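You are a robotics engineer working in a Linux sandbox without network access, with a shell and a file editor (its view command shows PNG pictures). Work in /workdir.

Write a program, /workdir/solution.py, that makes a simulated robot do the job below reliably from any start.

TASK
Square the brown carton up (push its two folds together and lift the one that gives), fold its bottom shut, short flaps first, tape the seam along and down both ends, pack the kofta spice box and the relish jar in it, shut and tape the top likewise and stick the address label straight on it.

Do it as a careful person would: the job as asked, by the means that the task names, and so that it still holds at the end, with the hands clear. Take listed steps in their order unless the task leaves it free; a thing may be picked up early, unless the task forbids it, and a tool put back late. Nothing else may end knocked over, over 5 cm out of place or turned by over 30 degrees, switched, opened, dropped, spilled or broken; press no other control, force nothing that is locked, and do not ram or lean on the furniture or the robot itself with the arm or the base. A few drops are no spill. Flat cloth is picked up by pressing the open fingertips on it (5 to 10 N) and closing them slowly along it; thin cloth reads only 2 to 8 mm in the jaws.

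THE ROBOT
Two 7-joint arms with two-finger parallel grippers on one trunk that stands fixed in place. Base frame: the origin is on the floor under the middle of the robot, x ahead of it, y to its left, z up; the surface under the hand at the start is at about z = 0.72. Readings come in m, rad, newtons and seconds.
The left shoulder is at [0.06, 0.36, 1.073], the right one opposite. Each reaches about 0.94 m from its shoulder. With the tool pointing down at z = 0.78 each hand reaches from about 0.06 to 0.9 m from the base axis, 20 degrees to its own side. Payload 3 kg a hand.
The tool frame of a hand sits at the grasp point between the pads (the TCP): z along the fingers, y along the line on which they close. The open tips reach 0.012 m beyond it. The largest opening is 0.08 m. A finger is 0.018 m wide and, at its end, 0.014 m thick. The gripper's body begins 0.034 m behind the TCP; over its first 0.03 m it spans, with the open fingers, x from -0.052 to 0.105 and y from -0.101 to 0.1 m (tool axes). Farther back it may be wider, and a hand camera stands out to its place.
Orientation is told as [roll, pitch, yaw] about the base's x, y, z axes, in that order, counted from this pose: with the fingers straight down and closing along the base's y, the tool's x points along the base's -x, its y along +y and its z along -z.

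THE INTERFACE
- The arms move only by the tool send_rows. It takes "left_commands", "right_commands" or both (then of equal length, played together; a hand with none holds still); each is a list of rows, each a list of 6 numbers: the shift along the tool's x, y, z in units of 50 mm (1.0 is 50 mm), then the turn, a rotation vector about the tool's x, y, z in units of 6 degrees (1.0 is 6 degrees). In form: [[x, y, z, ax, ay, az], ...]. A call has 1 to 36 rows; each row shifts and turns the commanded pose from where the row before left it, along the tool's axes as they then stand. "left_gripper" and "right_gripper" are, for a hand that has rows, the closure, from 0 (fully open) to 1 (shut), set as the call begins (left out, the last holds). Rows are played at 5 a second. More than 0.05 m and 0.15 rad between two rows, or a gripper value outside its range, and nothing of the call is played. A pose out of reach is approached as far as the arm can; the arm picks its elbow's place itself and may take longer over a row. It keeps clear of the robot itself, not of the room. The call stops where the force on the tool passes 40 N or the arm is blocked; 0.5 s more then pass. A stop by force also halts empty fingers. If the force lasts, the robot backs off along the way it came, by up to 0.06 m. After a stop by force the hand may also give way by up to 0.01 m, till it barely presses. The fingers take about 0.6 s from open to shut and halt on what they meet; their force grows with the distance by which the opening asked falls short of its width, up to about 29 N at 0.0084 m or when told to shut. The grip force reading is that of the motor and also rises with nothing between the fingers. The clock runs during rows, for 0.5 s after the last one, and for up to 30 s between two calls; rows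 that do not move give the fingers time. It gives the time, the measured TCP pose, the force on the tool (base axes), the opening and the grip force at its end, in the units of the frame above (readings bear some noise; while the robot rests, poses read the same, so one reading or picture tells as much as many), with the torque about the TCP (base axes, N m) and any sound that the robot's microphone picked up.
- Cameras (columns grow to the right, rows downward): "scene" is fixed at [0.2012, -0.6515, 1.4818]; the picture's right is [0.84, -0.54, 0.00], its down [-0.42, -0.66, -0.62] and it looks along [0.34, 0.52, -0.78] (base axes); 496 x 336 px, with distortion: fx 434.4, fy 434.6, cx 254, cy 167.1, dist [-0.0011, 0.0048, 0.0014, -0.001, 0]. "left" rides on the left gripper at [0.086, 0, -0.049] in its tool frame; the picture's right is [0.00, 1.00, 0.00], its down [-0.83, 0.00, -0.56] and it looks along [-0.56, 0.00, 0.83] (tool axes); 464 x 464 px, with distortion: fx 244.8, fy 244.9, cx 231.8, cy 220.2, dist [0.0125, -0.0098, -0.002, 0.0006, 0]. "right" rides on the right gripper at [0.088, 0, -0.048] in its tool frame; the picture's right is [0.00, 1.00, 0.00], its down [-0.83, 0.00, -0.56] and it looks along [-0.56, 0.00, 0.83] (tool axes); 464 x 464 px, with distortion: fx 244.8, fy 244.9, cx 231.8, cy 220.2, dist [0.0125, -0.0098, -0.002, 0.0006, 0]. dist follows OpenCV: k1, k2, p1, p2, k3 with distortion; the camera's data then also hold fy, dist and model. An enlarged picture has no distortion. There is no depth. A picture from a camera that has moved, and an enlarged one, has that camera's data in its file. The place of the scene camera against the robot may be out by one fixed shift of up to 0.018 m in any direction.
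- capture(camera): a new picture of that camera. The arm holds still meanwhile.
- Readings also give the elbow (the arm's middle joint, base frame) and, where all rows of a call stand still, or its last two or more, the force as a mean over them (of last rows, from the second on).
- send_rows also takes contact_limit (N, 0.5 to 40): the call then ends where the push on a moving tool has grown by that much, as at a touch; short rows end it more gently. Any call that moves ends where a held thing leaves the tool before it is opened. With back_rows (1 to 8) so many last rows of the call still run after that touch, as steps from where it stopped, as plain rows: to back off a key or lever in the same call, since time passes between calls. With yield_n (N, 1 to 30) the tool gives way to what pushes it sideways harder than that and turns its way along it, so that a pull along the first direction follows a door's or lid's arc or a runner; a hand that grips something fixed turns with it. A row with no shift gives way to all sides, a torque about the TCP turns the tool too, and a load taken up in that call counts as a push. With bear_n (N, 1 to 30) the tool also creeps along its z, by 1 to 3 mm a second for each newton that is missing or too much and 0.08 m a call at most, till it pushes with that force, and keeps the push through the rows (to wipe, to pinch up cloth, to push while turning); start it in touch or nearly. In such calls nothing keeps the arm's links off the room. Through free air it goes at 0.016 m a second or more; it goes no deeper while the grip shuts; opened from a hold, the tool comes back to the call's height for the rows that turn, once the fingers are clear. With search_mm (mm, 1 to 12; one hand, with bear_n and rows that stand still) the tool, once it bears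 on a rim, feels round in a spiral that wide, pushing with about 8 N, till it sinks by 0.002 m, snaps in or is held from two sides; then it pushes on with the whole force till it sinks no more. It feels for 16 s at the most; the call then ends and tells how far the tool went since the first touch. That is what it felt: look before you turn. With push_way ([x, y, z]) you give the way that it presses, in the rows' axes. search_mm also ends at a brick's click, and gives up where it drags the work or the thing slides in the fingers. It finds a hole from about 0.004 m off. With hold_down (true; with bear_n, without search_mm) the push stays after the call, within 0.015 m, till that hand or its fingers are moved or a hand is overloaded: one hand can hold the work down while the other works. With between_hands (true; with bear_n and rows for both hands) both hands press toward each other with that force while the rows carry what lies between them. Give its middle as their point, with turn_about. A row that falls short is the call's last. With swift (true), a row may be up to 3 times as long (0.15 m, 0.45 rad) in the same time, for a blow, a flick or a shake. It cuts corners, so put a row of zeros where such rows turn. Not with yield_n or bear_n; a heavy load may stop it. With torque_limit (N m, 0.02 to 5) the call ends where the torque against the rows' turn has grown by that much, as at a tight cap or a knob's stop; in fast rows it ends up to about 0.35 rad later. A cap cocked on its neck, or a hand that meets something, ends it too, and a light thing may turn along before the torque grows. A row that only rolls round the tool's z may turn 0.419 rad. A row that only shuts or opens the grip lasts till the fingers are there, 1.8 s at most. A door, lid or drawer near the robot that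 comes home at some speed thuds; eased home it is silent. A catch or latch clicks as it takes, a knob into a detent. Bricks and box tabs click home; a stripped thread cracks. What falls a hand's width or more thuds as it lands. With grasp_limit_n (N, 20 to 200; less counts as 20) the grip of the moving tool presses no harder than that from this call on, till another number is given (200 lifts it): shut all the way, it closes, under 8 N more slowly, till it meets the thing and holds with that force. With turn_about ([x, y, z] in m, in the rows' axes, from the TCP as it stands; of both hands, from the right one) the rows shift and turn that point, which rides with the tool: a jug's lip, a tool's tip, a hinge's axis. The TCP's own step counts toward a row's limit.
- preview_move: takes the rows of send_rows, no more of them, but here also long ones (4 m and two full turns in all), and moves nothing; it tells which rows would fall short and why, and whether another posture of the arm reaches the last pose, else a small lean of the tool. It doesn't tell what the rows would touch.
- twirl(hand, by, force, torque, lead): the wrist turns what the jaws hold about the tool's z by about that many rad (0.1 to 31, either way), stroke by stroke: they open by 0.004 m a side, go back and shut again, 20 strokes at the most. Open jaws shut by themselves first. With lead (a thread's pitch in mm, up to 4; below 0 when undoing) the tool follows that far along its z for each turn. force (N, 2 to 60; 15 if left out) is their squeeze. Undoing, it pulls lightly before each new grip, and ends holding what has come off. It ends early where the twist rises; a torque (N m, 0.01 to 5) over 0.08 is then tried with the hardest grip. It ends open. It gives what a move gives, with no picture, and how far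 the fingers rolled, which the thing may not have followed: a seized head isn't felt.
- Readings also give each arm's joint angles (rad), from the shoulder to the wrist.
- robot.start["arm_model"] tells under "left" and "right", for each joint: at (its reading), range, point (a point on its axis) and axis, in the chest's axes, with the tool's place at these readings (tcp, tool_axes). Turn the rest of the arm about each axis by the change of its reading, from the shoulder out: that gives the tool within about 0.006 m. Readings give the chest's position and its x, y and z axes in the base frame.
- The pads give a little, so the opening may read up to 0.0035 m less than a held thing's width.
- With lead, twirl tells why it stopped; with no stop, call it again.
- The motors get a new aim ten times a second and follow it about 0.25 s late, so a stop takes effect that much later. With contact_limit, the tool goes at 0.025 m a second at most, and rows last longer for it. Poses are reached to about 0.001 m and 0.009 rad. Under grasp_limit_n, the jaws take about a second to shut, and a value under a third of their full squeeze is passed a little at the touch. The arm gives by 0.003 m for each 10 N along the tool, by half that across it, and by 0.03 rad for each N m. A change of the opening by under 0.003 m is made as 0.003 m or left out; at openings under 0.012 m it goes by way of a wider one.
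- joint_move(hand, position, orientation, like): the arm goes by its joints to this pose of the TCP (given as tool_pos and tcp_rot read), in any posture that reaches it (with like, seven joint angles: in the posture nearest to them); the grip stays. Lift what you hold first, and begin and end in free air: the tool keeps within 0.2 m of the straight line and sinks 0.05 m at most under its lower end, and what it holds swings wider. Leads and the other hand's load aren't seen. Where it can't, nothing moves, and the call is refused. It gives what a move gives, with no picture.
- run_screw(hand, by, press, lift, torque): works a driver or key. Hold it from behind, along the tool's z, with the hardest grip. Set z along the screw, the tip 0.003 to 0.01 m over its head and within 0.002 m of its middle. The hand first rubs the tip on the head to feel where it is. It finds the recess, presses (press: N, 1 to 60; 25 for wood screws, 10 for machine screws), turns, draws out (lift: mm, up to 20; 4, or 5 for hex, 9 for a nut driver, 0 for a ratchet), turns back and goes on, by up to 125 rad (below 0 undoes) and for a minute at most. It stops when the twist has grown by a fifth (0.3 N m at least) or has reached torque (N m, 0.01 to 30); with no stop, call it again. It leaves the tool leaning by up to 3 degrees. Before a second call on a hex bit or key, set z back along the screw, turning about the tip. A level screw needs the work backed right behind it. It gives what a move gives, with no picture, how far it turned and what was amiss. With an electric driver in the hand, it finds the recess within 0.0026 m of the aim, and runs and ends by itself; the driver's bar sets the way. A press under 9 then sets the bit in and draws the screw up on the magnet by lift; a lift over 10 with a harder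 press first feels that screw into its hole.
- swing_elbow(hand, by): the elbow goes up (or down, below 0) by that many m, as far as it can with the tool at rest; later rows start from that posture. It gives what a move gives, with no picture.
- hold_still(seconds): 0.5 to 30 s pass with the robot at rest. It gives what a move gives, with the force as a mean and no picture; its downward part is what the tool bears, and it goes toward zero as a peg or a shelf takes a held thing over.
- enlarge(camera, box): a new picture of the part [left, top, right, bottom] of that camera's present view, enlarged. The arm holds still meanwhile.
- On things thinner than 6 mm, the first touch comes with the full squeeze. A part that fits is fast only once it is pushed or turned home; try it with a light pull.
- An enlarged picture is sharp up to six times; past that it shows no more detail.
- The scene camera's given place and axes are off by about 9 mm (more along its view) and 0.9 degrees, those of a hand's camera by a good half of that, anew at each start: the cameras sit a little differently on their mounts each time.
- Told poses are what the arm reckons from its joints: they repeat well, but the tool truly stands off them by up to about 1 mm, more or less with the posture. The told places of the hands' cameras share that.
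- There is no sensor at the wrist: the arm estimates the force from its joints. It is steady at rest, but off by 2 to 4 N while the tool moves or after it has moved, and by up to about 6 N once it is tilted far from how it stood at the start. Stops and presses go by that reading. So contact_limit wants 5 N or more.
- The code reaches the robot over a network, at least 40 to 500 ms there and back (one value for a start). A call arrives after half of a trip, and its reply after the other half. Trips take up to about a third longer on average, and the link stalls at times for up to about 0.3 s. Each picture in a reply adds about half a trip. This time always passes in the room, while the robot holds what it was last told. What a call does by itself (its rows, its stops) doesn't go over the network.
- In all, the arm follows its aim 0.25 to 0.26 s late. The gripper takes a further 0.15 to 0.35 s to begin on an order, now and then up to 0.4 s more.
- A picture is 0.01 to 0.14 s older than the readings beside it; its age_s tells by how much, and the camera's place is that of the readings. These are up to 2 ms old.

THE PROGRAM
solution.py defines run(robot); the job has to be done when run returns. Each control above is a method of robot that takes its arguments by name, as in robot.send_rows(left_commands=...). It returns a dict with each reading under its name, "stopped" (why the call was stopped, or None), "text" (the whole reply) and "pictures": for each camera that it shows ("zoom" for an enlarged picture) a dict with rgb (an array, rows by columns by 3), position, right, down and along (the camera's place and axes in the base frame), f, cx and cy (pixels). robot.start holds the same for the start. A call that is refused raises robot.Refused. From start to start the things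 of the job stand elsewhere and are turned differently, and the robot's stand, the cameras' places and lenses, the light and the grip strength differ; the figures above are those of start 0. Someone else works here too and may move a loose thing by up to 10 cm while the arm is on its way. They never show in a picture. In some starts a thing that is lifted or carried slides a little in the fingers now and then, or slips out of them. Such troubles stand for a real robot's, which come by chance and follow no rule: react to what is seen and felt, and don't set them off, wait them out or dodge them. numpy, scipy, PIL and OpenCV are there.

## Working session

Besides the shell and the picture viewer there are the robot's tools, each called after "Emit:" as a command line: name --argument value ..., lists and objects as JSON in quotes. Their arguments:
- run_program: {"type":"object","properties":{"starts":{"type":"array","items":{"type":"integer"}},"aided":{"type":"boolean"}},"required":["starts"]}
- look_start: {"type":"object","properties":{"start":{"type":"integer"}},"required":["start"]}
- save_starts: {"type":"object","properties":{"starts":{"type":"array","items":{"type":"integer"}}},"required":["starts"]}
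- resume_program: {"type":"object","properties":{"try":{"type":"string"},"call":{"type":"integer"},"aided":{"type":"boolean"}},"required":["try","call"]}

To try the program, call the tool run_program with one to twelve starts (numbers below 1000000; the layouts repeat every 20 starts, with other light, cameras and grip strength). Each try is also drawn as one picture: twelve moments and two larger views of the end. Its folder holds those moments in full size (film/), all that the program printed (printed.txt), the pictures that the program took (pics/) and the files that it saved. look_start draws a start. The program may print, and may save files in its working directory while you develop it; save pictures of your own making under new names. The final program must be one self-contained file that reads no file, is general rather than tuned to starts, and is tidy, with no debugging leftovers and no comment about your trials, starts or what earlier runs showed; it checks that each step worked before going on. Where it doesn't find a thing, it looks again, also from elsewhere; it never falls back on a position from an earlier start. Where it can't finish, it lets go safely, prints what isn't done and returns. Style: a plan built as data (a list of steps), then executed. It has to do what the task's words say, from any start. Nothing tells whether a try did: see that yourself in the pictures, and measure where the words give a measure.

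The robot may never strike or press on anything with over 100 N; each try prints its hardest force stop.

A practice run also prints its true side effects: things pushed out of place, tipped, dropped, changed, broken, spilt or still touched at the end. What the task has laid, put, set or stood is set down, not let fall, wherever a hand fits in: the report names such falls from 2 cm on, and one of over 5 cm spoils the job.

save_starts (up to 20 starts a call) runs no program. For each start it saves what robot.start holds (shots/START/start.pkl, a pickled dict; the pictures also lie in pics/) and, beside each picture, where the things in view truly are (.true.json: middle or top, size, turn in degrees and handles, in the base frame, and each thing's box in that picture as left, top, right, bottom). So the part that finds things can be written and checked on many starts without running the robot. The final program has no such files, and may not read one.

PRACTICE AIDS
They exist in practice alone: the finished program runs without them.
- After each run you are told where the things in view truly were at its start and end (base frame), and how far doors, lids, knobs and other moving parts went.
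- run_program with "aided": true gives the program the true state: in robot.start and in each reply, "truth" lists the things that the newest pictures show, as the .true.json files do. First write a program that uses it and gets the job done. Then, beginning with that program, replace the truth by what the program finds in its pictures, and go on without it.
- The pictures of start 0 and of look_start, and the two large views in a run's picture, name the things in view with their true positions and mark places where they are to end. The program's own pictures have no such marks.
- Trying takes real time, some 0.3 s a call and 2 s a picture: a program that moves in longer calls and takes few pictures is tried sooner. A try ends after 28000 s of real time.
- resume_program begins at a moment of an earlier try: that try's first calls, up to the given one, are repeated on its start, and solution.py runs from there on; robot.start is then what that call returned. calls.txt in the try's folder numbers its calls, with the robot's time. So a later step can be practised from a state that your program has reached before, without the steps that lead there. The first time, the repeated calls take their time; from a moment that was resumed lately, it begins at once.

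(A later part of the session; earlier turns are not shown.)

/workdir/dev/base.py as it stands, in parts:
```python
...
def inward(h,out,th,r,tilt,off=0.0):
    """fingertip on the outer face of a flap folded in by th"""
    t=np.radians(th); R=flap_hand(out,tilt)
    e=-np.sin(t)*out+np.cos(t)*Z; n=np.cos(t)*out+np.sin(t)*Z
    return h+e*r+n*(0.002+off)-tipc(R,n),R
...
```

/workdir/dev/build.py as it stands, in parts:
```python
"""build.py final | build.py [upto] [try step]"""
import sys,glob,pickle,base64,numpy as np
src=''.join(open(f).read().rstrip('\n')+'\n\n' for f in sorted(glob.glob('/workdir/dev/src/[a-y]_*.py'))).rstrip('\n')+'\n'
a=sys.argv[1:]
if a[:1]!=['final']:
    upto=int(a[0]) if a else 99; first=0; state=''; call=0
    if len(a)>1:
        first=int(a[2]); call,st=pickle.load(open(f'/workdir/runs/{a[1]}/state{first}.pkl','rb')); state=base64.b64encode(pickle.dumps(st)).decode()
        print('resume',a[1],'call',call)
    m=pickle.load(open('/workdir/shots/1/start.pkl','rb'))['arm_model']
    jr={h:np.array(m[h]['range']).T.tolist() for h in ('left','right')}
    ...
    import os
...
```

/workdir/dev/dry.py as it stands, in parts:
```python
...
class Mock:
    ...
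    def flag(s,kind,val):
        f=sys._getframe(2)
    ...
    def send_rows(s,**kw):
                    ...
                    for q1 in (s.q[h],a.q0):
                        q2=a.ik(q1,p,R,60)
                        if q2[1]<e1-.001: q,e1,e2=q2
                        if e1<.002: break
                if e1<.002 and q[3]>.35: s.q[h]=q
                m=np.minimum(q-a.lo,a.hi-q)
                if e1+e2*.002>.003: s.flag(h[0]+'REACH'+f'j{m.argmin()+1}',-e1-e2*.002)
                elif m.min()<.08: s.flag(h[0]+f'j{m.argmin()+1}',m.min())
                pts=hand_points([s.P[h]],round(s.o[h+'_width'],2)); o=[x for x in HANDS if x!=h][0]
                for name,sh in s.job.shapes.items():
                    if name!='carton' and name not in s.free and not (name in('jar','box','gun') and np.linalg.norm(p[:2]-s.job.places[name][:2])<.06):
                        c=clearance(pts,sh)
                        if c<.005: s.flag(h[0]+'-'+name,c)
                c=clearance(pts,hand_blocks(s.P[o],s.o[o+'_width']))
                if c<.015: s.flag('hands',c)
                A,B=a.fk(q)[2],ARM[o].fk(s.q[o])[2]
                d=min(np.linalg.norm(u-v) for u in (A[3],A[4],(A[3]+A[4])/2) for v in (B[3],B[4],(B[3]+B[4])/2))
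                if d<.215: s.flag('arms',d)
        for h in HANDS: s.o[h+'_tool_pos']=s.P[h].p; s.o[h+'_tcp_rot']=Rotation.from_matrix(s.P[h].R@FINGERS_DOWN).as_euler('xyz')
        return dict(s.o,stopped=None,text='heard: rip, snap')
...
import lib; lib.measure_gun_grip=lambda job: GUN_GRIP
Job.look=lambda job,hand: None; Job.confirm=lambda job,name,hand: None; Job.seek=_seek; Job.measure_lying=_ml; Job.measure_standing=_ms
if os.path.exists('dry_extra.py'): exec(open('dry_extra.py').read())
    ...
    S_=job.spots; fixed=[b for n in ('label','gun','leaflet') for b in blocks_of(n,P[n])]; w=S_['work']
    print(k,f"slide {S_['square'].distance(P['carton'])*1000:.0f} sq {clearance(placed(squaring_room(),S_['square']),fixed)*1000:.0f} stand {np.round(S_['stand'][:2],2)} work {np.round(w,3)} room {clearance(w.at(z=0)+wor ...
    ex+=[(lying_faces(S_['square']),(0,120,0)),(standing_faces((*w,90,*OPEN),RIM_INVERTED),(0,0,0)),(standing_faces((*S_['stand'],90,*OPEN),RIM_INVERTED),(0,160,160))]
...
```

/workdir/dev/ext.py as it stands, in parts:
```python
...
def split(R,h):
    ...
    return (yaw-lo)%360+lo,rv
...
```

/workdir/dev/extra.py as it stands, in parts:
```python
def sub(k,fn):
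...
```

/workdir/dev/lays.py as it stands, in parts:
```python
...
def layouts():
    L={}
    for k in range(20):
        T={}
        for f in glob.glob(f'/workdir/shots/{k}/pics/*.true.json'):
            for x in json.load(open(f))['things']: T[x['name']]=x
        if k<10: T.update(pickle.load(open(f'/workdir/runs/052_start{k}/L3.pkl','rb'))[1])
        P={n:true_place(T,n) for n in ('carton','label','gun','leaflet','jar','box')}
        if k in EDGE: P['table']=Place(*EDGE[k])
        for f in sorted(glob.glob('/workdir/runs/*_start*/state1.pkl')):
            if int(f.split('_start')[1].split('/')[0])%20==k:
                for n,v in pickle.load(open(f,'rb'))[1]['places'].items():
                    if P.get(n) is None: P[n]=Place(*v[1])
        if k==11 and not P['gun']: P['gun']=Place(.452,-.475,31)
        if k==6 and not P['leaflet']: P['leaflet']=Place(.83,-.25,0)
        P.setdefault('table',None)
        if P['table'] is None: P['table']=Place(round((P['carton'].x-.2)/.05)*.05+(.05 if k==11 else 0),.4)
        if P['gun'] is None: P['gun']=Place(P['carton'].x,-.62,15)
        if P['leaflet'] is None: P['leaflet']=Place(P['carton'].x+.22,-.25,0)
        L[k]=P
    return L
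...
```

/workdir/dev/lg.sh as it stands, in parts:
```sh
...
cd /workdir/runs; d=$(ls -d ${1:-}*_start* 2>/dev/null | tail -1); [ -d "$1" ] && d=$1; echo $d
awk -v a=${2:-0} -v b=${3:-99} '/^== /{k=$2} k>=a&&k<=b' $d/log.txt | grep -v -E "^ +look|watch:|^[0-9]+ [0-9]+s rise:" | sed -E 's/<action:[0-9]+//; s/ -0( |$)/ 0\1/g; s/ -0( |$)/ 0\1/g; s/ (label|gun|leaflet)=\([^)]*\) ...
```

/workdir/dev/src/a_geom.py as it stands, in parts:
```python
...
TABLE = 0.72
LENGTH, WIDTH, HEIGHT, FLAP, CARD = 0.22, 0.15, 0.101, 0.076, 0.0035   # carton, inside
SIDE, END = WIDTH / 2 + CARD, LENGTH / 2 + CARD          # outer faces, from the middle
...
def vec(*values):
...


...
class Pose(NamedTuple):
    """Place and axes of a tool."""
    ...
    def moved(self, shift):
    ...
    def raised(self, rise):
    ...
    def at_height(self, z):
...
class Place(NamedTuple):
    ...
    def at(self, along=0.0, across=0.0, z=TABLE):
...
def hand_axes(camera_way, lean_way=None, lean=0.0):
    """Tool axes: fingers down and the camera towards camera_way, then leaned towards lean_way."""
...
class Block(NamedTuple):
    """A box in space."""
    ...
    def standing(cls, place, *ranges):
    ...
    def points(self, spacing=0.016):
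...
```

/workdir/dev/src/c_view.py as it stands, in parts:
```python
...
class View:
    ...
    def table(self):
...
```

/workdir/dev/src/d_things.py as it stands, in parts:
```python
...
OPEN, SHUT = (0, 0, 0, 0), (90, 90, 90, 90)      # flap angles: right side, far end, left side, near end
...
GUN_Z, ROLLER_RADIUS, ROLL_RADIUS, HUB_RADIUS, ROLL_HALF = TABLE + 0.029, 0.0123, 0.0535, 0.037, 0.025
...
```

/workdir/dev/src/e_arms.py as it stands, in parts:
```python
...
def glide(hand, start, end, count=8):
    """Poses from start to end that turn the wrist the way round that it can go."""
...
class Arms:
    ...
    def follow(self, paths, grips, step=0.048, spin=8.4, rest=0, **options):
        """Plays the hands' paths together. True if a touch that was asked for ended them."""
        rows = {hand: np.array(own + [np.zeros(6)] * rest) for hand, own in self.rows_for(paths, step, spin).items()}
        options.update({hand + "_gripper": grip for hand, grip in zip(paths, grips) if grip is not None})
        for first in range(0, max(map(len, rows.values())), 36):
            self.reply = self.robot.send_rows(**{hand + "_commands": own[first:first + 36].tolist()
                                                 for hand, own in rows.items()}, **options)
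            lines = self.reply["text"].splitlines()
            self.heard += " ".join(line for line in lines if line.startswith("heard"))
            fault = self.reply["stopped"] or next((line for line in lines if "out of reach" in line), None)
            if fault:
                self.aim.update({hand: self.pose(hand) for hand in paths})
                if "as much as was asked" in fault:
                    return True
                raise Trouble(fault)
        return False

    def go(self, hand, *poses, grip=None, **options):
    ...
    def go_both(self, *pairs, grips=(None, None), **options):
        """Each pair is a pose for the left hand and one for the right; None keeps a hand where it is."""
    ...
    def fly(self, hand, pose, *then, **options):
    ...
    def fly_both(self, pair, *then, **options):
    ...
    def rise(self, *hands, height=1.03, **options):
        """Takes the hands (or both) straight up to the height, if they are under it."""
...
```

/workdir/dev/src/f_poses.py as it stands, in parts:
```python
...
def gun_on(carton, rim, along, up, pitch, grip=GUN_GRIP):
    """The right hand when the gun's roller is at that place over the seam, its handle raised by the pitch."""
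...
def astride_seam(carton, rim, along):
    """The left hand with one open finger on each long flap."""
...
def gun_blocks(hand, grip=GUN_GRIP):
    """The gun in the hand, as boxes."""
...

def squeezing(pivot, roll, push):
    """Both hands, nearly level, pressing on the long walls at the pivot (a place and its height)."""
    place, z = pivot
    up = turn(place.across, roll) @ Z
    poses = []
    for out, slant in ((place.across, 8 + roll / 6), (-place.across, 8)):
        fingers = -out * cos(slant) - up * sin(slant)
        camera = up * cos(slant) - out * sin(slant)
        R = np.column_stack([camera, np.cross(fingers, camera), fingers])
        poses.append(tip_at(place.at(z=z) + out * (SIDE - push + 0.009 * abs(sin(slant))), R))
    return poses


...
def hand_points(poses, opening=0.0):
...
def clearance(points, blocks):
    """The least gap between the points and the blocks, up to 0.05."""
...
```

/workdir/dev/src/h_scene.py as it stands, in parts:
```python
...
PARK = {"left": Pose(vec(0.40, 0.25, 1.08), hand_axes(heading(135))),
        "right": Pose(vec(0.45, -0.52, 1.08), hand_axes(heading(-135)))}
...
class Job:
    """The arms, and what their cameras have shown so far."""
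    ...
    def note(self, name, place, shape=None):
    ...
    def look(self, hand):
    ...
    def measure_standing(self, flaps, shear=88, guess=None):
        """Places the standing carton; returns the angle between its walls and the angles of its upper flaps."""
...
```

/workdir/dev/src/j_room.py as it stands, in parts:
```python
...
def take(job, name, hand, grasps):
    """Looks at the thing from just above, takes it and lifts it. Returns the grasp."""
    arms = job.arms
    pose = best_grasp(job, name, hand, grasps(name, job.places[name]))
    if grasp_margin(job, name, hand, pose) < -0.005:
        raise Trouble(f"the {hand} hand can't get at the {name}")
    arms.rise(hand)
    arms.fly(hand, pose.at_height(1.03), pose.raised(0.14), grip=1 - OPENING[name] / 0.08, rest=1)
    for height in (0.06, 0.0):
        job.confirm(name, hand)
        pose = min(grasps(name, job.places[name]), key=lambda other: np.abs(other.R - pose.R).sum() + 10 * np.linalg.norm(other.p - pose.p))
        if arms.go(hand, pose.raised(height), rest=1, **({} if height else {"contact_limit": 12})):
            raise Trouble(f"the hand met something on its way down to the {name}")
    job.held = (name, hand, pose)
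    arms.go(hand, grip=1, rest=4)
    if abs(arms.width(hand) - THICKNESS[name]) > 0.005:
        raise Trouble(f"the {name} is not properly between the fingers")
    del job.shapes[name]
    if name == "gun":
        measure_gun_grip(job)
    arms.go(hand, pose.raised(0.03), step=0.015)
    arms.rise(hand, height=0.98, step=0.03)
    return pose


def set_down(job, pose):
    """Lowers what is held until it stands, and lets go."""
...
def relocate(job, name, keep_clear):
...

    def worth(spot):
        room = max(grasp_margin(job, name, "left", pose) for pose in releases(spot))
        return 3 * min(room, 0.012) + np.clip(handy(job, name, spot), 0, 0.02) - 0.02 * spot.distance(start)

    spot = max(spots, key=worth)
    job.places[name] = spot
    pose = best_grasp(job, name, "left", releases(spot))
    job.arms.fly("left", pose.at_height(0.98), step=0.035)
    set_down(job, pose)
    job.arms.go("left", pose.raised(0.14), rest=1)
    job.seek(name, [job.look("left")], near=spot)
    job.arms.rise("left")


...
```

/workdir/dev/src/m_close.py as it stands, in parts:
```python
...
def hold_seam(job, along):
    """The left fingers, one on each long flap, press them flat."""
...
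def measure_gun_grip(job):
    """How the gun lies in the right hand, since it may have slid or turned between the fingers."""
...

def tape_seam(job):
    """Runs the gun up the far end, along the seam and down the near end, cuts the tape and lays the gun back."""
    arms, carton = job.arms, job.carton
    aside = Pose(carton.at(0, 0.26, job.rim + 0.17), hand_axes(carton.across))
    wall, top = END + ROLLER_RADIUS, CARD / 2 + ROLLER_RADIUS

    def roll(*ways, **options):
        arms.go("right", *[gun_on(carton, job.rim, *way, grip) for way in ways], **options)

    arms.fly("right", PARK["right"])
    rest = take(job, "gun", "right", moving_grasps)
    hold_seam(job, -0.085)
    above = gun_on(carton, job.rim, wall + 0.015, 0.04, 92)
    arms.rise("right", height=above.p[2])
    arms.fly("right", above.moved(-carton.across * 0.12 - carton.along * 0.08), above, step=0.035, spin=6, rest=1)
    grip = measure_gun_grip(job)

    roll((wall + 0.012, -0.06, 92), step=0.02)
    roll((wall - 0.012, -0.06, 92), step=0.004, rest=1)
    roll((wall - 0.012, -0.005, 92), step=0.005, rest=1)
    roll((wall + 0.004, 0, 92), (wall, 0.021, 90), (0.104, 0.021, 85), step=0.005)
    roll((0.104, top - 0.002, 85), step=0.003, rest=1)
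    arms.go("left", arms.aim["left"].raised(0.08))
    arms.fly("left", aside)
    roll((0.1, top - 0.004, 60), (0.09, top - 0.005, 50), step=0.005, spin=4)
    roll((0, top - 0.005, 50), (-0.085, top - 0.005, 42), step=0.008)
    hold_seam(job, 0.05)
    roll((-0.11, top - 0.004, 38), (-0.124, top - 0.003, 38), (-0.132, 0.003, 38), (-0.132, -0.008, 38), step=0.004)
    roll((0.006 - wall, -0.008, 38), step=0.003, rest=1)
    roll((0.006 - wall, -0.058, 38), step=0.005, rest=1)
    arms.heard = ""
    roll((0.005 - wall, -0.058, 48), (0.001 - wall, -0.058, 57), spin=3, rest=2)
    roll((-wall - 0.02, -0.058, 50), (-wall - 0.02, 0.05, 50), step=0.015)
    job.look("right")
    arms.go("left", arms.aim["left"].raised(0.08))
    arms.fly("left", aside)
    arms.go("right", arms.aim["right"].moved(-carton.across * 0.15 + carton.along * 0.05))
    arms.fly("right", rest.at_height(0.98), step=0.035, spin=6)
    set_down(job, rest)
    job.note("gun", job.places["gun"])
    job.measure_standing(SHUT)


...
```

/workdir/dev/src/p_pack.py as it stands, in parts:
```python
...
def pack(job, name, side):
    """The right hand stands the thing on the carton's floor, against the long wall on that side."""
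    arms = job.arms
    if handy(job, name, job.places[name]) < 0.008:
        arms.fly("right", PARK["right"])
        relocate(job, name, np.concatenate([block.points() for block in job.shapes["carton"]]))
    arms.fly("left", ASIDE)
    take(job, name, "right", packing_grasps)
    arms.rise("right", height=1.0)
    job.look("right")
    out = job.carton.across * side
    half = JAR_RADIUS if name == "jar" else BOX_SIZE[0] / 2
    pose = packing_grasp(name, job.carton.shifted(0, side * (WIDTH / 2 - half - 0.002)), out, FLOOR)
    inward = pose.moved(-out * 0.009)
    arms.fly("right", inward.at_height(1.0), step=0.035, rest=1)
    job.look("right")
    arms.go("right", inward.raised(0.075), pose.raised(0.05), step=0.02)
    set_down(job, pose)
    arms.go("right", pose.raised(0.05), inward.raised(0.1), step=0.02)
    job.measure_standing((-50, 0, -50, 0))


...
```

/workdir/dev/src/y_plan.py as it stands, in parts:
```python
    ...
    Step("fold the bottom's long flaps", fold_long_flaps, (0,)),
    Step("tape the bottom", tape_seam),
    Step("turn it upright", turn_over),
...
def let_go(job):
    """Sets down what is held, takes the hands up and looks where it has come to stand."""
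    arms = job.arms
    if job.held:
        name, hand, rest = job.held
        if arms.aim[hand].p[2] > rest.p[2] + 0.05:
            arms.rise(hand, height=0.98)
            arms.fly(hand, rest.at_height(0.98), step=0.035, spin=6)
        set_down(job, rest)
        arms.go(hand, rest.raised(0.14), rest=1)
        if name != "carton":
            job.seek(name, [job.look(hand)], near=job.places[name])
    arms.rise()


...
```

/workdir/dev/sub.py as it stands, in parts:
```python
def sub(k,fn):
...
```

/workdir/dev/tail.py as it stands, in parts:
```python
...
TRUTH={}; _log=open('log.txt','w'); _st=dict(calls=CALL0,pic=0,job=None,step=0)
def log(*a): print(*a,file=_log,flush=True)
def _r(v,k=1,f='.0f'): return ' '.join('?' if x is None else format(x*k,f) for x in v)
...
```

```bash
cd /workdir/dev; rm extra.py; cat > ed.py <<'EOF'
def rep(f,a,b,n=1):
    p='/workdir/dev/src/'+f; s=open(p).read(); assert s.count(a)>=1,(f,a); open(p,'w').write(s.replace(a,b) if n==0 else s.replace(a,b,n))
def fn(f,name,new):
    """replace top-level function/class or method `name` by text `new`"""
    import re
    p='/workdir/dev/src/'+f; s=open(p).read(); m=re.search(r'^( *)(def|class) '+name+r'\b',s,re.M); ind=m.group(1)
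    e=re.compile(r'\n\n+(?= {0,%d}\S)'%len(ind)).search(s,m.end()); end=e.start() if e else len(s.rstrip('\n'))
    if not new.strip(): s=s[:m.start()]+s[e.end():] if e else s[:m.start()].rstrip('\n')+'\n'
    else: s=s[:m.start()]+new.strip('\n')+s[end:]
    open(p,'w').write(s)
EOF
python - <<'EOF'
from ed import *
rep('j_room.py','''    arms.go(hand, pose.raised(0.03), step=0.015)
    arms.rise(hand, height=0.98, step=0.03)
''','''    arms.go(hand, pose.raised(0.03), step=0.015)
''')
rep('j_room.py','''    job.arms.fly("left", pose.at_height(0.98), step=0.035)
''','''    job.arms.go("left", grasp.raised(0.095), step=0.03)
    job.arms.fly("left", pose.raised(0.095), step=0.035)
''')
rep('p_pack.py','''    arms.rise("right", height=1.0)
    job.look("right")
''','')
rep('p_pack.py','''    arms.fly("right", inward.at_height(1.0), step=0.035, rest=1)
''','''    arms.rise("right", height=pose.p[2] + 0.195, step=0.035)
    arms.fly("right", inward.raised(0.195), step=0.035, rest=1)
''')
rep('f_poses.py','''def squeezing(''','''def skimming(start, end):
    """The way from one pose of the hand to another on which the gun stays just over the table."""
    return [pose.raised(TABLE + 0.03 - min(block.points(1)[:, 2].min() for block in gun_blocks(pose)))
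            for pose in glide("right", start, end)]


def squeezing(''')
fn('m_close.py','tape_seam','''
def tape_seam(job):
    """Runs the gun up the far end, along the seam and down the near end, cuts the tape and lays the gun back."""
    arms, carton = job.arms, job.carton
    aside = Pose(carton.at(0, 0.26, job.rim + 0.17), hand_axes(carton.across))
    wall, top = END + ROLLER_RADIUS, CARD / 2 + ROLLER_RADIUS

    def roll(*ways, **options):
        arms.go("right", *[gun_on(carton, job.rim, *way, grip) for way in ways], **options)

    arms.fly_both([astride_seam(carton, job.rim, -0.085).moved(Z * 0.17 + carton.across * 0.06), PARK["right"]], grips=(0, None))
    rest = take(job, "gun", "right", moving_grasps)
    above = gun_on(carton, job.rim, wall + 0.015, 0.04, 92)
    beside = above.moved(-carton.across * 0.16 - carton.along * 0.1)
    arms.go("right", *skimming(rest, beside), step=0.035, spin=6)
    hold_seam(job, -0.085)
    arms.go("right", beside, above, step=0.035, rest=1)
    grip = measure_gun_grip(job)

    roll((wall + 0.012, -0.06, 92), step=0.02)
    roll((wall - 0.012, -0.06, 92), step=0.004, rest=1)
    roll((wall - 0.012, -0.005, 92), step=0.005, rest=1)
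    roll((wall + 0.004, 0, 92), (wall, 0.021, 90), (0.104, 0.021, 85), step=0.005)
    roll((0.104, top - 0.002, 85), step=0.003, rest=1)
    arms.go("left", arms.aim["left"].raised(0.08))
    arms.fly("left", aside)
    roll((0.1, top - 0.004, 60), (0.09, top - 0.005, 50), step=0.005, spin=4)
    roll((0, top - 0.005, 50), (-0.085, top - 0.005, 42), step=0.008)
    hold_seam(job, 0.05)
    roll((-0.11, top - 0.004, 38), (-0.124, top - 0.003, 38), (-0.132, 0.003, 38), (-0.132, -0.008, 38), step=0.004)
    roll((0.006 - wall, -0.008, 38), step=0.003, rest=1)
    roll((0.006 - wall, -0.058, 38), step=0.005, rest=1)
    arms.heard = ""
    roll((0.005 - wall, -0.058, 48), (0.001 - wall, -0.058, 57), spin=3, rest=2)
    roll((-wall - 0.02, -0.058, 50), step=0.015)
    if "snap" not in arms.heard:
        roll((-wall - 0.02, 0.05, 50), step=0.015)
    beside = arms.aim["right"].moved(-carton.across * 0.15)
    arms.go_both((arms.aim["left"].raised(0.12), beside), step=0.03)
    measure_gun_grip(job)
    arms.go("right", *skimming(beside, rest), step=0.035, spin=6)
    set_down(job, rest)
    job.note("gun", job.places["gun"])
    job.measure_standing(SHUT)
''')
rep('y_plan.py','''            arms.rise(hand, height=0.98)
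            arms.fly(hand, rest.at_height(0.98), step=0.035, spin=6)
''','''            arms.rise(hand, height=0.98)
            arms.fly(hand, rest.at_height(0.98), step=0.035, spin=6)
''')
EOF
python - <<'EOF'
s=open('/workdir/dev/dry.py').read()
s=s.replace("pts=hand_points([s.P[h]],round(s.o[h+'_width'],2)); o=","pts=hand_points([s.P[h]],round(s.o[h+'_width'],2))\n                if h=='right' and s.job.held and s.job.held[0]=='gun':\n                    gp=np.concatenate([b.points() for b in gun_blocks(s.P[h])]); pts=np.concatenate([pts,gp])\n                    if sys._getframe(2).f_back.f_code.co_name!='roll' and clearance(pts,[Block.standing(s.job.carton,(-END,END),(-SIDE,SIDE),(0,s.job.rim-TABLE+.005))])<.008: s.flag('gun-carton',clearance(pts,s.job.shapes['carton']))\n                o=")
s=s.replace("Job.look=lambda","Job.untwist=lambda job: None; Job.look=lambda")
open('/workdir/dev/dry.py','w').write(s)
EOF
nproc; for g in "0 1 2 3 4" "5 6 7 8 9" "10 11 12 13 14" "15 16 17 18 19"; do (OMP_NUM_THREADS=1 timeout 560 python dry.py kin $g > /tmp/dry_${g%% *}.txt 2>&1 &) ; done; sleep 240; cat /tmp/dry_*.txt | sed -E 's/ stand .* work/ work/' | cut -c1-700
```

```text
2
0 slide 42 sq 12 work [ 0.52  -0.175 25.   ] room 21 reach 20 moves 2 t=681s cpu 21 7 fold_by_edge:1350 hands 0.005; 7 fold_long_flaps:1364 hands 0.013; 8 tape_seam:1431 gun-carton -0.004; 16 fold_by_edge:1350 hands 0.005; 16 fold_long_flaps:1364 hands 0.013; 17 tape_seam:1431 gun-carton -0.004; 18 stick_label:1515 lj6 0.000; 18 stick_label:1515 lj5 0.077; 18 stick_label:1538 hands 0.014; 18 stick_label:1539 arms 0.212; 18 stick_label:1540 arms 0.212; 18 stick_label:1541 arms 0.209
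1 slide 75 sq 16 work [ 0.52  -0.175 25.   ] room 32 reach 20 moves 2 t=682s cpu 26 7 fold_by_edge:1350 hands 0.005; 7 fold_long_flaps:1364 hands 0.013; 8 tape_seam:1431 gun-carton -0.004; 11 take:1143 l-label 0.003; 11 take:1143 l-jar 0.001; 11 take:1146 l-label 0.003; 11 take:1146 l-jar 0.001; 16 fold_by_edge:1350 hands 0.005; 16 fold_long_flaps:1364 hands 0.013; 17 tape_seam:1431 gun-carton -0.004; 18 stick_label:1538 hands 0.014; 18 stick_label:1539 arms 0.210; 18 stick_label:1540 arms 0.210; 18 stick_label:1541 arms 0.208
2 slide 64 sq 13 work [ 0.49 -0.16 30.  ] room 25 reach 21 moves 2 t=683s cpu 32 7 fold_by_edge:1350 hands 0.005; 7 fold_long_flaps:1364 hands 0.013; 8 tape_seam:1431 gun-carton -0.004; 9 turn_over:1335 lj5 0.073; 16 fold_by_edge:1350 hands 0.005; 16 fold_long_flaps:1364 hands 0.013; 17 tape_seam:1431 gun-carton -0.004; 18 stick_label:1515 lj5 0.015; 18 stick_label:1516 lj5 0.031; 18 stick_label:1517 lj5 0.048; 18 stick_label:1518 lj5 0.064; 18 stick_label:1532 lj5 0.021; 18 stick_label:1538 hands 0.014
3 slide 47 sq 12 work [ 0.52  -0.175 25.   ] room 21 reach 20 moves 1 t=653s cpu 29 3 square_up:1251 rj4 0.074; 7 fold_by_edge:1350 hands 0.005; 7 fold_long_flaps:1364 hands 0.013; 8 tape_seam:1431 gun-carton -0.004; 16 fold_by_edge:1350 hands 0.005; 16 fold_long_flaps:1364 hands 0.013; 17 tape_seam:1431 gun-carton -0.004; 18 stick_label:1538 hands 0.014; 18 stick_label:1538 arms 0.214; 18 stick_label:1539 arms 0.207; 18 stick_label:1540 arms 0.207; 18 stick_label:1541 arms 0.205; 18 stick_label:1542 arms 0.214
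4 slide 95 sq 17 work [ 0.48 -0.22 25.  ] room 20 reach 22 moves 2 t=688s cpu 22 7 fold_by_edge:1350 hands 0.005; 7 fold_long_flaps:1364 hands 0.013; 8 tape_seam:1431 gun-carton -0.004; 11 take:1143 l-jar -0.002; 11 take:1146 l-jar 0.003; 16 fold_by_edge:1350 hands 0.005; 16 fold_long_flaps:1364 hands 0.013; 17 tape_seam:1431 gun-carton -0.004; 18 stick_label:1538 hands 0.014
10 slide 108 sq 24 work [ 0.54  -0.175 25.   ] room 29 reach 21 moves 1 t=653s cpu 18 7 fold_by_edge:1350 hands 0.005; 7 fold_long_flaps:1364 hands 0.013; 8 tape_seam:1431 gun-carton -0.004; 16 fold_by_edge:1350 hands 0.005; 16 fold_long_flaps:1364 hands 0.013; 17 tape_seam:1431 gun-carton -0.004; 18 stick_label:1538 hands 0.014; 18 stick_label:1539 arms 0.210; 18 stick_label:1540 arms 0.210; 18 stick_label:1541 arms 0.208
11 slide 21 sq 2 work [ 0.45  -0.175 30.   ] room 0 reach 5 moves 2 t=680s cpu 24 3 square_up:1251 rj4 0.000; 3 square_up:1252 l-label 0.005; 3 square_up:1252 r-gun 0.004; 3 square_up:1255 rj4 0.002; 3 square_up:1256 rj4 0.048; 3 square_up:1261 rj4 0.066; 3 square_up:1262 rj4 0.071; 7 fold_by_edge:1350 hands 0.005; 7 fold_long_flaps:1364 hands 0.013; 8 tape_seam:1431 gun-carton -0.004; 9 turn_over:1326 lj5 0.023; 9 turn_over:1329 r-gun 0.002; 9 turn_over:1335 lj5 0.000; 9 turn_over:1335 lREACHj5 -0.003; 16 fold_by_edge:1350 hands 0.005; 16 fold_long_flaps:1364 hands 0.013; 17 tape_seam:1412 r-leaflet 0.002; 17 tape_seam:1431 gun-carton -0.004; 18 stick_label:1538 hands 0.014; 18 stick_label:
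Traceback (most recent call last):
  File "/workdir/solution.py", line 1178, in relocate
    return [Pose(spot.at() + T @ (grasp.p - start.at()), T @ grasp.R) for T in turns]
        ^^^^^^^^^^^^^^^^^^^^^^^^^^^^^^^^^^^^^^
  File "/workdir/solution.py", line 1137, in take
    if arms.go(hand, pose.raised(height), rest=1, **({} if height else {"contact_limit": 12})):
    ^^^^^^^^^^^^^^^^^^^^^^^^^^^^^^^^^^^^^^^^^^^^^^^^^^^^^^^^^
lib.Trouble: the left hand can't get at the jar
  EXC pack the relish jar Trouble("the left hand can't get at the jar")
12 slide 75 sq 37 work [ 0.52  -0.175 25.   ] room 28 reach 20 moves 1 t=363s cpu 20 7 fold_by_edge:1350 hands 0.005; 7 fold_long_flaps:1364 hands 0.013; 8 tape_seam:1431 gun-carton -0.004
13 slide 21 sq 15 work [ 0.5  -0.16 30.  ] room 22 reach 22 moves 2 t=674s cpu 30 7 fold_by_edge:1350 hands 0.005; 7 fold_long_flaps:1364 hands 0.013; 8 tape_seam:1431 gun-carton -0.004; 16 fold_by_edge:1350 hands 0.005; 16 fold_long_flaps:1364 hands 0.013; 17 tape_seam:1431 gun-carton -0.004; 18 stick_label:1538 hands 0.014; 18 stick_label:1538 arms 0.210; 18 stick_label:1539 arms 0.204; 18 stick_label:1540 arms 0.204; 18 stick_label:1541 arms 0.203; 18 stick_label:1542 arms 0.211
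14 slide 117 sq 20 work [ 0.54  -0.175 20.   ] room 22 reach 17 moves 1 t=652s cpu 26 7 fold_by_edge:1350 hands 0.005; 7 fold_long_flaps:1364 hands 0.013; 8 take:1146 r-leaflet 0.002; 8 tape_seam:1431 gun-carton -0.004; 8 set_down:1163 r-leaflet 0.003; 8 set_down:1164 r-leaflet 0.003; 16 fold_by_edge:1350 hands 0.005; 16 fold_long_flaps:1364 hands 0.013; 17 take:1146 r-leaflet 0.002; 17 tape_seam:1431 gun-carton -0.004; 17 set_down:1163 r-leaflet 0.003; 17 set_down:1164 r-leaflet 0.003; 18 stick_label:1515 lj6 0.005; 18 stick_label:1538 hands 0.014
15 slide 42 sq 23 work [ 0.54  -0.175 25.   ] room 27 reach 21 moves 3 t=696s cpu 22 7 fold_by_edge:1350 hands 0.005; 7 fold_long_flaps:1364 hands 0.013; 8 tape_seam:1431 gun-carton -0.004; 16 fold_by_edge:1350 hands 0.005; 16 fold_long_flaps:1364 hands 0.013; 17 tape_seam:1431 gun-carton -0.004; 18 stick_label:1538 hands 0.014; 18 stick_label:1539 arms 0.213; 18 stick_label:1540 arms 0.213; 18 stick_label:1541 arms 0.211
16 slide 30 sq 16 work [ 0.54  -0.115 25.   ] room 16 reach 16 moves 1 t=660s cpu 22 7 fold_by_edge:1350 hands 0.005; 7 fold_long_flaps:1364 hands 0.013; 8 take:1146 r-leaflet -0.025; 8 take:1152 r-leaflet -0.019; 8 tape_seam:1407 r-leaflet -0.022; 8 tape_seam:1431 gun-carton -0.004; 8 tape_seam:1433 r-leaflet -0.019; 8 set_down:1161 r-leaflet -0.022; 8 set_down:1163 r-leaflet -0.023; 8 set_down:1164 r-leaflet -0.023; 16 fold_by_edge:1350 hands 0.005; 16 fold_long_flaps:1364 hands 0.013; 17 take:1146 r-leaflet -0.025; 17 take:1152 r-leaflet -0.019; 17 tape_seam:1407 r-leaflet -0.022; 17 tape_seam:1431 gun-carton -0.004; 17 tape_seam:1433 r-leaflet -0.019; 17 set_down:1161 r-leaflet -0.022; 1
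17 slide 109 sq 15 work [ 0.47  -0.175 30.   ] room 21 reach 22 moves 2 t=683s cpu 29 7 fold_by_edge:1350 hands 0.005; 7 fold_long_flaps:1364 hands 0.013; 8 tape_seam:1431 gun-carton -0.004; 9 turn_over:1326 lj5 0.070; 9 turn_over:1335 lj5 0.010; 16 fold_by_edge:1350 hands 0.005; 16 fold_long_flaps:1364 hands 0.013; 17 tape_seam:1431 gun-carton -0.004; 18 stick_label:1538 hands 0.014; 18 stick_label:1538 arms 0.213; 18 stick_label:1539 arms 0.206; 18 stick_label:1540 arms 0.206; 18 stick_label:1541 arms 0.206; 18 stick_label:1542 arms 0.212
18 slide 186 sq 12 work [ 0.55 -0.16 20.  ] room 18 reach 16 moves 2 t=681s cpu 28 7 fold_by_edge:1350 hands 0.005; 7 fold_long_flaps:1364 hands 0.013; 8 tape_seam:1431 gun-carton -0.004; 16 fold_by_edge:1350 hands 0.005; 16 fold_long_flaps:1364 hands 0.013; 17 tape_seam:1431 gun-carton -0.004; 18 stick_label:1538 hands 0.014
19 slide 76 sq 19 work [ 0.52  -0.175 25.   ] room 36 reach 20 moves 1 t=656s cpu 24 7 fold_by_edge:1350 hands 0.005; 7 fold_long_flaps:1364 hands 0.013; 8 tape_seam:1431 gun-carton -0.004; 16 fold_by_edge:1350 hands 0.005; 16 fold_long_flaps:1364 hands 0.013; 17 tape_seam:1431 gun-carton -0.004; 18 stick_label:1538 hands 0.014; 18 stick_label:1539 arms 0.212; 18 stick_label:1540 arms 0.212; 18 stick_label:1541 arms 0.210
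5 slide 101 sq 9 work [ 0.52 -0.1  30.  ] room 20 reach 18 moves 1 t=665s cpu 19 7 fold_by_edge:1350 hands 0.005; 7 fold_long_flaps:1364 hands 0.013; 8 tape_seam:1431 gun-carton -0.004; 15 raise_long_flaps:1480 lj1 0.073; 16 fold_long_flaps:1360 lj1 0.052; 16 fold_long_flaps:1362 lj1 0.051; 16 fold_by_edge:1350 hands 0.005; 16 fold_long_flaps:1364 hands 0.013; 17 tape_seam:1403 lj1 0.039; 17 hold_seam:1373 lj1 0.008; 17 tape_seam:1431 gun-carton -0.004; 18 stick_label:1538 hands 0.014; 18 stick_label:1538 arms 0.206; 18 stick_label:1539 arms 0.199; 18 stick_label:1540 arms 0.199; 18 stick_label:1541 arms 0.197; 18 stick_label:1542 arms 0.210
6 slide 75 sq 16 work [ 0.55 -0.16 20.  ] room 20 reach 16 moves 1 t=653s cpu 23 7 fold_by_edge:1350 hands 0.005; 7 fold_long_flaps:1364 hands 0.013; 8 tape_seam:1431 gun-carton -0.004; 16 fold_by_edge:1350 hands 0.005; 16 fold_long_flaps:1364 hands 0.013; 17 tape_seam:1431 gun-carton -0.004; 18 stick_label:1538 hands 0.014; 18 stick_label:1541 arms 0.214
7 slide 101 sq 15 work [ 0.45  -0.235 30.   ] room 20 reach 26 moves 2 t=682s cpu 33 7 fold_by_edge:1350 hands 0.005; 7 fold_long_flaps:1364 hands 0.013; 8 tape_seam:1417 arms 0.213; 8 tape_seam:1431 gun-carton -0.004; 9 turn_over:1326 lREACHj5 -0.005; 9 turn_over:1326 lj5 0.009; 9 turn_over:1335 lj5 0.006; 9 turn_over:1335 lREACHj5 -0.023; 16 fold_by_edge:1350 hands 0.005; 16 fold_long_flaps:1364 hands 0.013; 17 tape_seam:1431 gun-carton -0.004; 18 stick_label:1538 hands 0.014; 18 stick_label:1539 arms 0.214; 18 stick_label:1540 arms 0.214
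8 slide 62 sq -5 work [ 0.47 -0.19 30.  ] room 16 reach 23 moves 0 t=631s cpu 26 3 square_up:1252 l-label -0.003; 3 square_up:1252 r-gun -0.005; 3 square_up:1254 r-gun -0.005; 3 square_up:1255 r-gun -0.002; 7 fold_by_edge:1350 hands 0.005; 7 fold_long_flaps:1364 hands 0.013; 8 tape_seam:1431 gun-carton -0.004; 9 turn_over:1326 lj5 0.045; 9 turn_over:1335 lj5 0.000; 16 fold_by_edge:1350 hands 0.005; 16 fold_long_flaps:1364 hands 0.013; 17 tape_seam:1431 gun-carton -0.004; 18 stick_label:1538 hands 0.014; 18 stick_label:1538 arms 0.213; 18 stick_label:1539 arms 0.206; 18 stick_label:1540 arms 0.206; 18 stick_label:1541 arms 0.207; 18 stick_label:1542 arms 0.211
9 slide 64 sq 17 work [ 0.55 -0.16 20.  ] room 20 reach 16 moves 1 t=654s cpu 25 7 fold_by_edge:1350 hands 0.005; 7 fold_long_flaps:1364 hands 0.013; 8 tape_seam:1431 gun-carton -0.004; 16 fold_by_edge:1350 hands 0.005; 16 fold_long_flaps:1364 hands 0.013; 17 tape_seam:1431 gun-carton -0.004; 18 stick_label:1538 hands 0.014; 18 stick_label:1541 arms 0.213
```

```bash
cd /workdir/dev; python - <<'EOF'
s=open('dry.py').read()
s=s.replace("for (a,b,c),v in r.bad.items())","for (a,b,c),v in r.bad.items() if not (c=='hands' and v>.004 or c=='arms' and v>.195 or c=='gun-carton' and v>-.005 or c[1]=='j' and v>.03))")
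open('dry.py','w').write(s)
EOF
cat > sm.py <<'EOF'
"""sm.py RUN [-v]: one paragraph per start of a batch"""
import sys,glob,re,os
pat=sys.argv[1] if len(sys.argv)>1 and sys.argv[1][0]!='-' else sorted(os.path.basename(d)[:3] for d in glob.glob('/workdir/runs/*_start*'))[-1]
for d in sorted(glob.glob(f'/workdir/runs/{pat}_start*'),key=lambda d:int(d.split('start')[1])):
    if not os.path.exists(d+'/log.txt'): print(d,'no log'); continue
    L=open(d+'/log.txt').read().split('\n'); k=-1; out=[]; jm={}; fm={}; st=''; ends={}
    for l in L:
        if l.startswith('== '): k=int(l.split()[1])
        m=re.match(r'(\d+) (\d+)s (\S*)',l); w=m and m.group(3).split('<')[0]
        if m:
            for h,f,j in re.findall(r'\|([LR]) \S+ \S+ \S+ F (\S+ \S+ \S+) w\S+ e\S+( j\d:\S+)?',l):
                if j and float(j.split(':')[1])<.04: jm[(k,h,j[1:3])]=w
                F=sum(float(x)**2 for x in f.split())**.5
                if F>(36 if k==3 else 26): fm[(k,h)]=max(fm.get((k,h),(0,)),(round(F),w))
            if 'STOP' in l and 'as much as was' not in l: out.append(f'{k}/{m.group(1)} {w} STOP '+l.split('hand): ')[-1][:45])
            if 'reach' in l: out.append(f'{k}/{m.group(1)} {w} reach')
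            if 'thud' in l: out.append(f'{k}/{m.group(1)} {w} thud')
            for s in re.findall(r'\*(\w+) (\S+ \S+ \S+ y\S+ t\S+)',l):
                if not (s[0] in('jar','box') and k>(10 if s[0]=='box' else 11) or s[0]=='label' and k==18): out.append(f'{k}/{m.group(1)} {w} *{s[0]} {s[1]}')
        if l.startswith('!!'): out.append(f'{k} '+l[12:110])
        if l.startswith('   cpu'): ends[k]=l.split('| ')[-1]
    print(os.path.basename(d),'last',k,'|',ends.get(max(ends),'') if ends else '')
    if '-v' in sys.argv: print('    '+' / '.join(f"{a}:{re.sub(r'^c \S+ \S+ \S+ y\S+ t\S+ ','',b)}" for a,b in ends.items() if a in (3,4,5,7,8,10,13,14,15,16,17)))
    for o in out[:14]: print('    ',o)
    if jm or fm: print('     limits',' '.join(f'{a}{b}{c}@{w}' for (a,b,c),w in jm.items()),'forces',' '.join(f'{a}{b}{v[0]}@{v[1]}' for (a,b),v in fm.items()))
EOF
cat >> tail.py <<'EOF'
_grip0=measure_gun_grip
def measure_gun_grip(job):
    if TRUTH: job.arms.robot.capture(camera='scene')
    g=TRUTH.get('red tape gun'); P=job.arms.pose('right')
    if g: log('   gun in hand',_r(P.R.T@(vec(*g['centre'])-P.p),1000,'.1f'),'yaw',g['yaw'],'tilt',g.get('tilt'))
    return _grip0(job)
EOF
python build.py; python sm.py 077 -v
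```

```text
1748 lines
077_start21 last 17 | c 500 -106 772 y23 t90 w88 t 88 89 45 49
    13:w87 t 0 62 -50 -51 / 14:w87 t 65 62 -49 -51 / 15:w88 t 65 62 -17 -18 / 16:w88 t 88 89 39 48 / 17:w88 t 88 89 45 49
     17/304 tape_seam:1402 STOP the held thing left the tool; the commanded p
     17/304 tape_seam:1402 thud
     17 rouble('stopped in row 3 (right hand): the held thing left the tool; the commanded pose is now the
     17/305 let_go:1585 thud
```

Emit:
run_program --starts '[3]' --aided true

```text
start 3: the program ran to its end; ended at 255 s after 109 calls; force stops 1, the hardest at 44 N; side effects: none; picture: runs/079_start3/film.png
truly, at the start (base frame, m): brown carton middle [0.559, -0.137, 0.722], turned -120.0 degrees; kofta spice box middle [0.331, 0.099, 0.74], turned -86.0 degrees; brown carton inside top [0.521, -0.114, 0.798], turned -120.0 degrees; relish jar middle [0.464, 0.093, 0.752], turned 173.0 degrees; address label middle [0.595, 0.13, 0.795], turned -90.0 degrees; brown carton back wall middle [0.484, -0.266, 0.731], turned to 178.0 degrees (shut 90.0, open 0.0); brown carton back bottom flap middle [0.407, -0.221, 0.731], turned to 0.0 degrees (shut 90.0, open 0.0); brown carton back top flap middle [0.56, -0.311, 0.731], turned to 0.0 degrees (shut 90.0, open 0.0); brown carton right bottom flap middle [0.393, -0.254, 0.724], turned to -0.0 degrees (shut 90.0, open 0.0); brown carton front bottom flap middle [0.483, -0.092, 0.722], turned to 0.0 degrees (shut 90.0, open 0.0); brown carton front top flap middle [0.636, -0.182, 0.722], turned to 0.0 degrees (shut 90.0, open 0.0); brown carton left wall middle [0.577, -0.107, 0.728], turned to 2.0 degrees (shut 90.0, open 0.0); label feeder middle [0.621, 0.13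, 0.757], turned -90.0 degrees; brown carton left bottom flap middle [0.504, -0.064, 0.728], turned to 0.0 degrees (shut 90.0, open 0.0); brown carton left top flap middle [0.65, -0.149, 0.728], turned to 0.0 degrees (shut 90.0, open 0.0); red tape gun middle [0.464, -0.556, 0.749], turned 10.0 degrees
truly, at the end (base frame, m): brown carton middle [0.52, -0.143, 0.846], turned -157.0 degrees; kofta spice box middle [0.331, 0.099, 0.74], turned -86.0 degrees; brown carton inside top [0.55, -0.213, 0.891], turned -157.0 degrees; relish jar middle [0.484, 0.182, 0.752], turned 173.0 degrees; address label middle [0.595, 0.13, 0.795], turned -90.0 degrees; brown carton front bottom flap middle [0.52, -0.143, 0.935], turned to 1.1 degrees (shut 90.0, open 0.0); brown carton back bottom flap middle [0.576, -0.288, 0.935], turned to -2.9 degrees (shut 90.0, open 0.0); brown carton right bottom flap middle [0.476, -0.246, 0.911], turned to 61.8 degrees (shut 90.0, open 0.0); brown carton left bottom flap middle [0.62, -0.182, 0.912], turned to 60.5 degrees (shut 90.0, open 0.0); brown carton back wall middle [0.575, -0.286, 0.846], turned to 92.3 degrees (shut 90.0, open 0.0); brown carton right wall middle [0.445, -0.258, 0.846], turned to 87.7 degrees (shut 90.0, open 0.0); brown carton left wall middle [0.651, -0.17, 0.846], turned to 87.7 degrees (shut 90.0, open 0.0); brown carton front top flap middle [0.52, -0.142, 0.758], turned to -0.5 degrees (shut 90.0, open 0.0); brown carton back top flap middle [0.574, -0.283, 0.758], turned to 4.6 degrees (shut 90.0, open 0.0); brown carton right top flap middle [0.444, -0.258, 0.761], turned to -1.2 degrees (shut 90.0, open 0.0); brown carton left top flap middle [0.65, -0.17, 0.761], turned to 1.1 degrees (shut 90.0, open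 0.0)
truly, parts that move: brown carton back wall turns from 90 (shut) to 0 (open) degrees: 178 at the start, 45 to 178 on the way, 92.3 at the end; brown carton back bottom flap turns from 90 (shut) to 0 (open) degrees: 0 at the start, -25.7 to 4.9 on the way, -2.9 at the end; brown carton back top flap turns from 90 (shut) to 0 (open) degrees: 0 at the start, -0.2 to 17.6 on the way, 4.6 at the end; brown carton right bottom flap turns from 90 (shut) to 0 (open) degrees: -0 at the start, -0 to 117 on the way, 61.8 at the end; brown carton front bottom flap turns from 90 (shut) to 0 (open) degrees: 0 at the start, -2.3 to 5.4 on the way, 1.1 at the end; brown carton front top flap turns from 90 (shut) to 0 (open) degrees: 0 at the start, -1 to 4 on the way, -0.5 at the end; brown carton left wall turns from 90 (shut) to 0 (open) degrees: 2 at the start, 2 to 135 on the way, 87.7 at the end; brown carton left bottom flap turns from 90 (shut) to 0 (open) degrees: 0 at the start, 0 to 115 on the way, 60.5 at the end
Stopped: stopped in row 16 (left hand): the force on the tool passed its limit at 44 N (the readings are from after the stop); the commanded pose is n
```

```bash
cd /workdir/dev; python sm.py -v
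```

```text
079_start3 last 7 | c 520 -143 846 y-157 t90 w88 b 60 62 1 -3 t 1 -1 0 5
    3:w79 b 0 0 0 0 t 0 0 0 0 / 4:w74 b 0 0 0 -9 t 0 0 2 0 / 5:w87 b 60 62 0 -11 t 0 0 1 -0 / 7:w88 b 60 62 1 -3 t 1 -1 0 5
     7/107 fold_by_edge:1350 STOP the force on the tool passed its limit at 44 
     7 rouble('stopped in row 16 (left hand): the force on the tool passed its limit at 44 N (the reading
```

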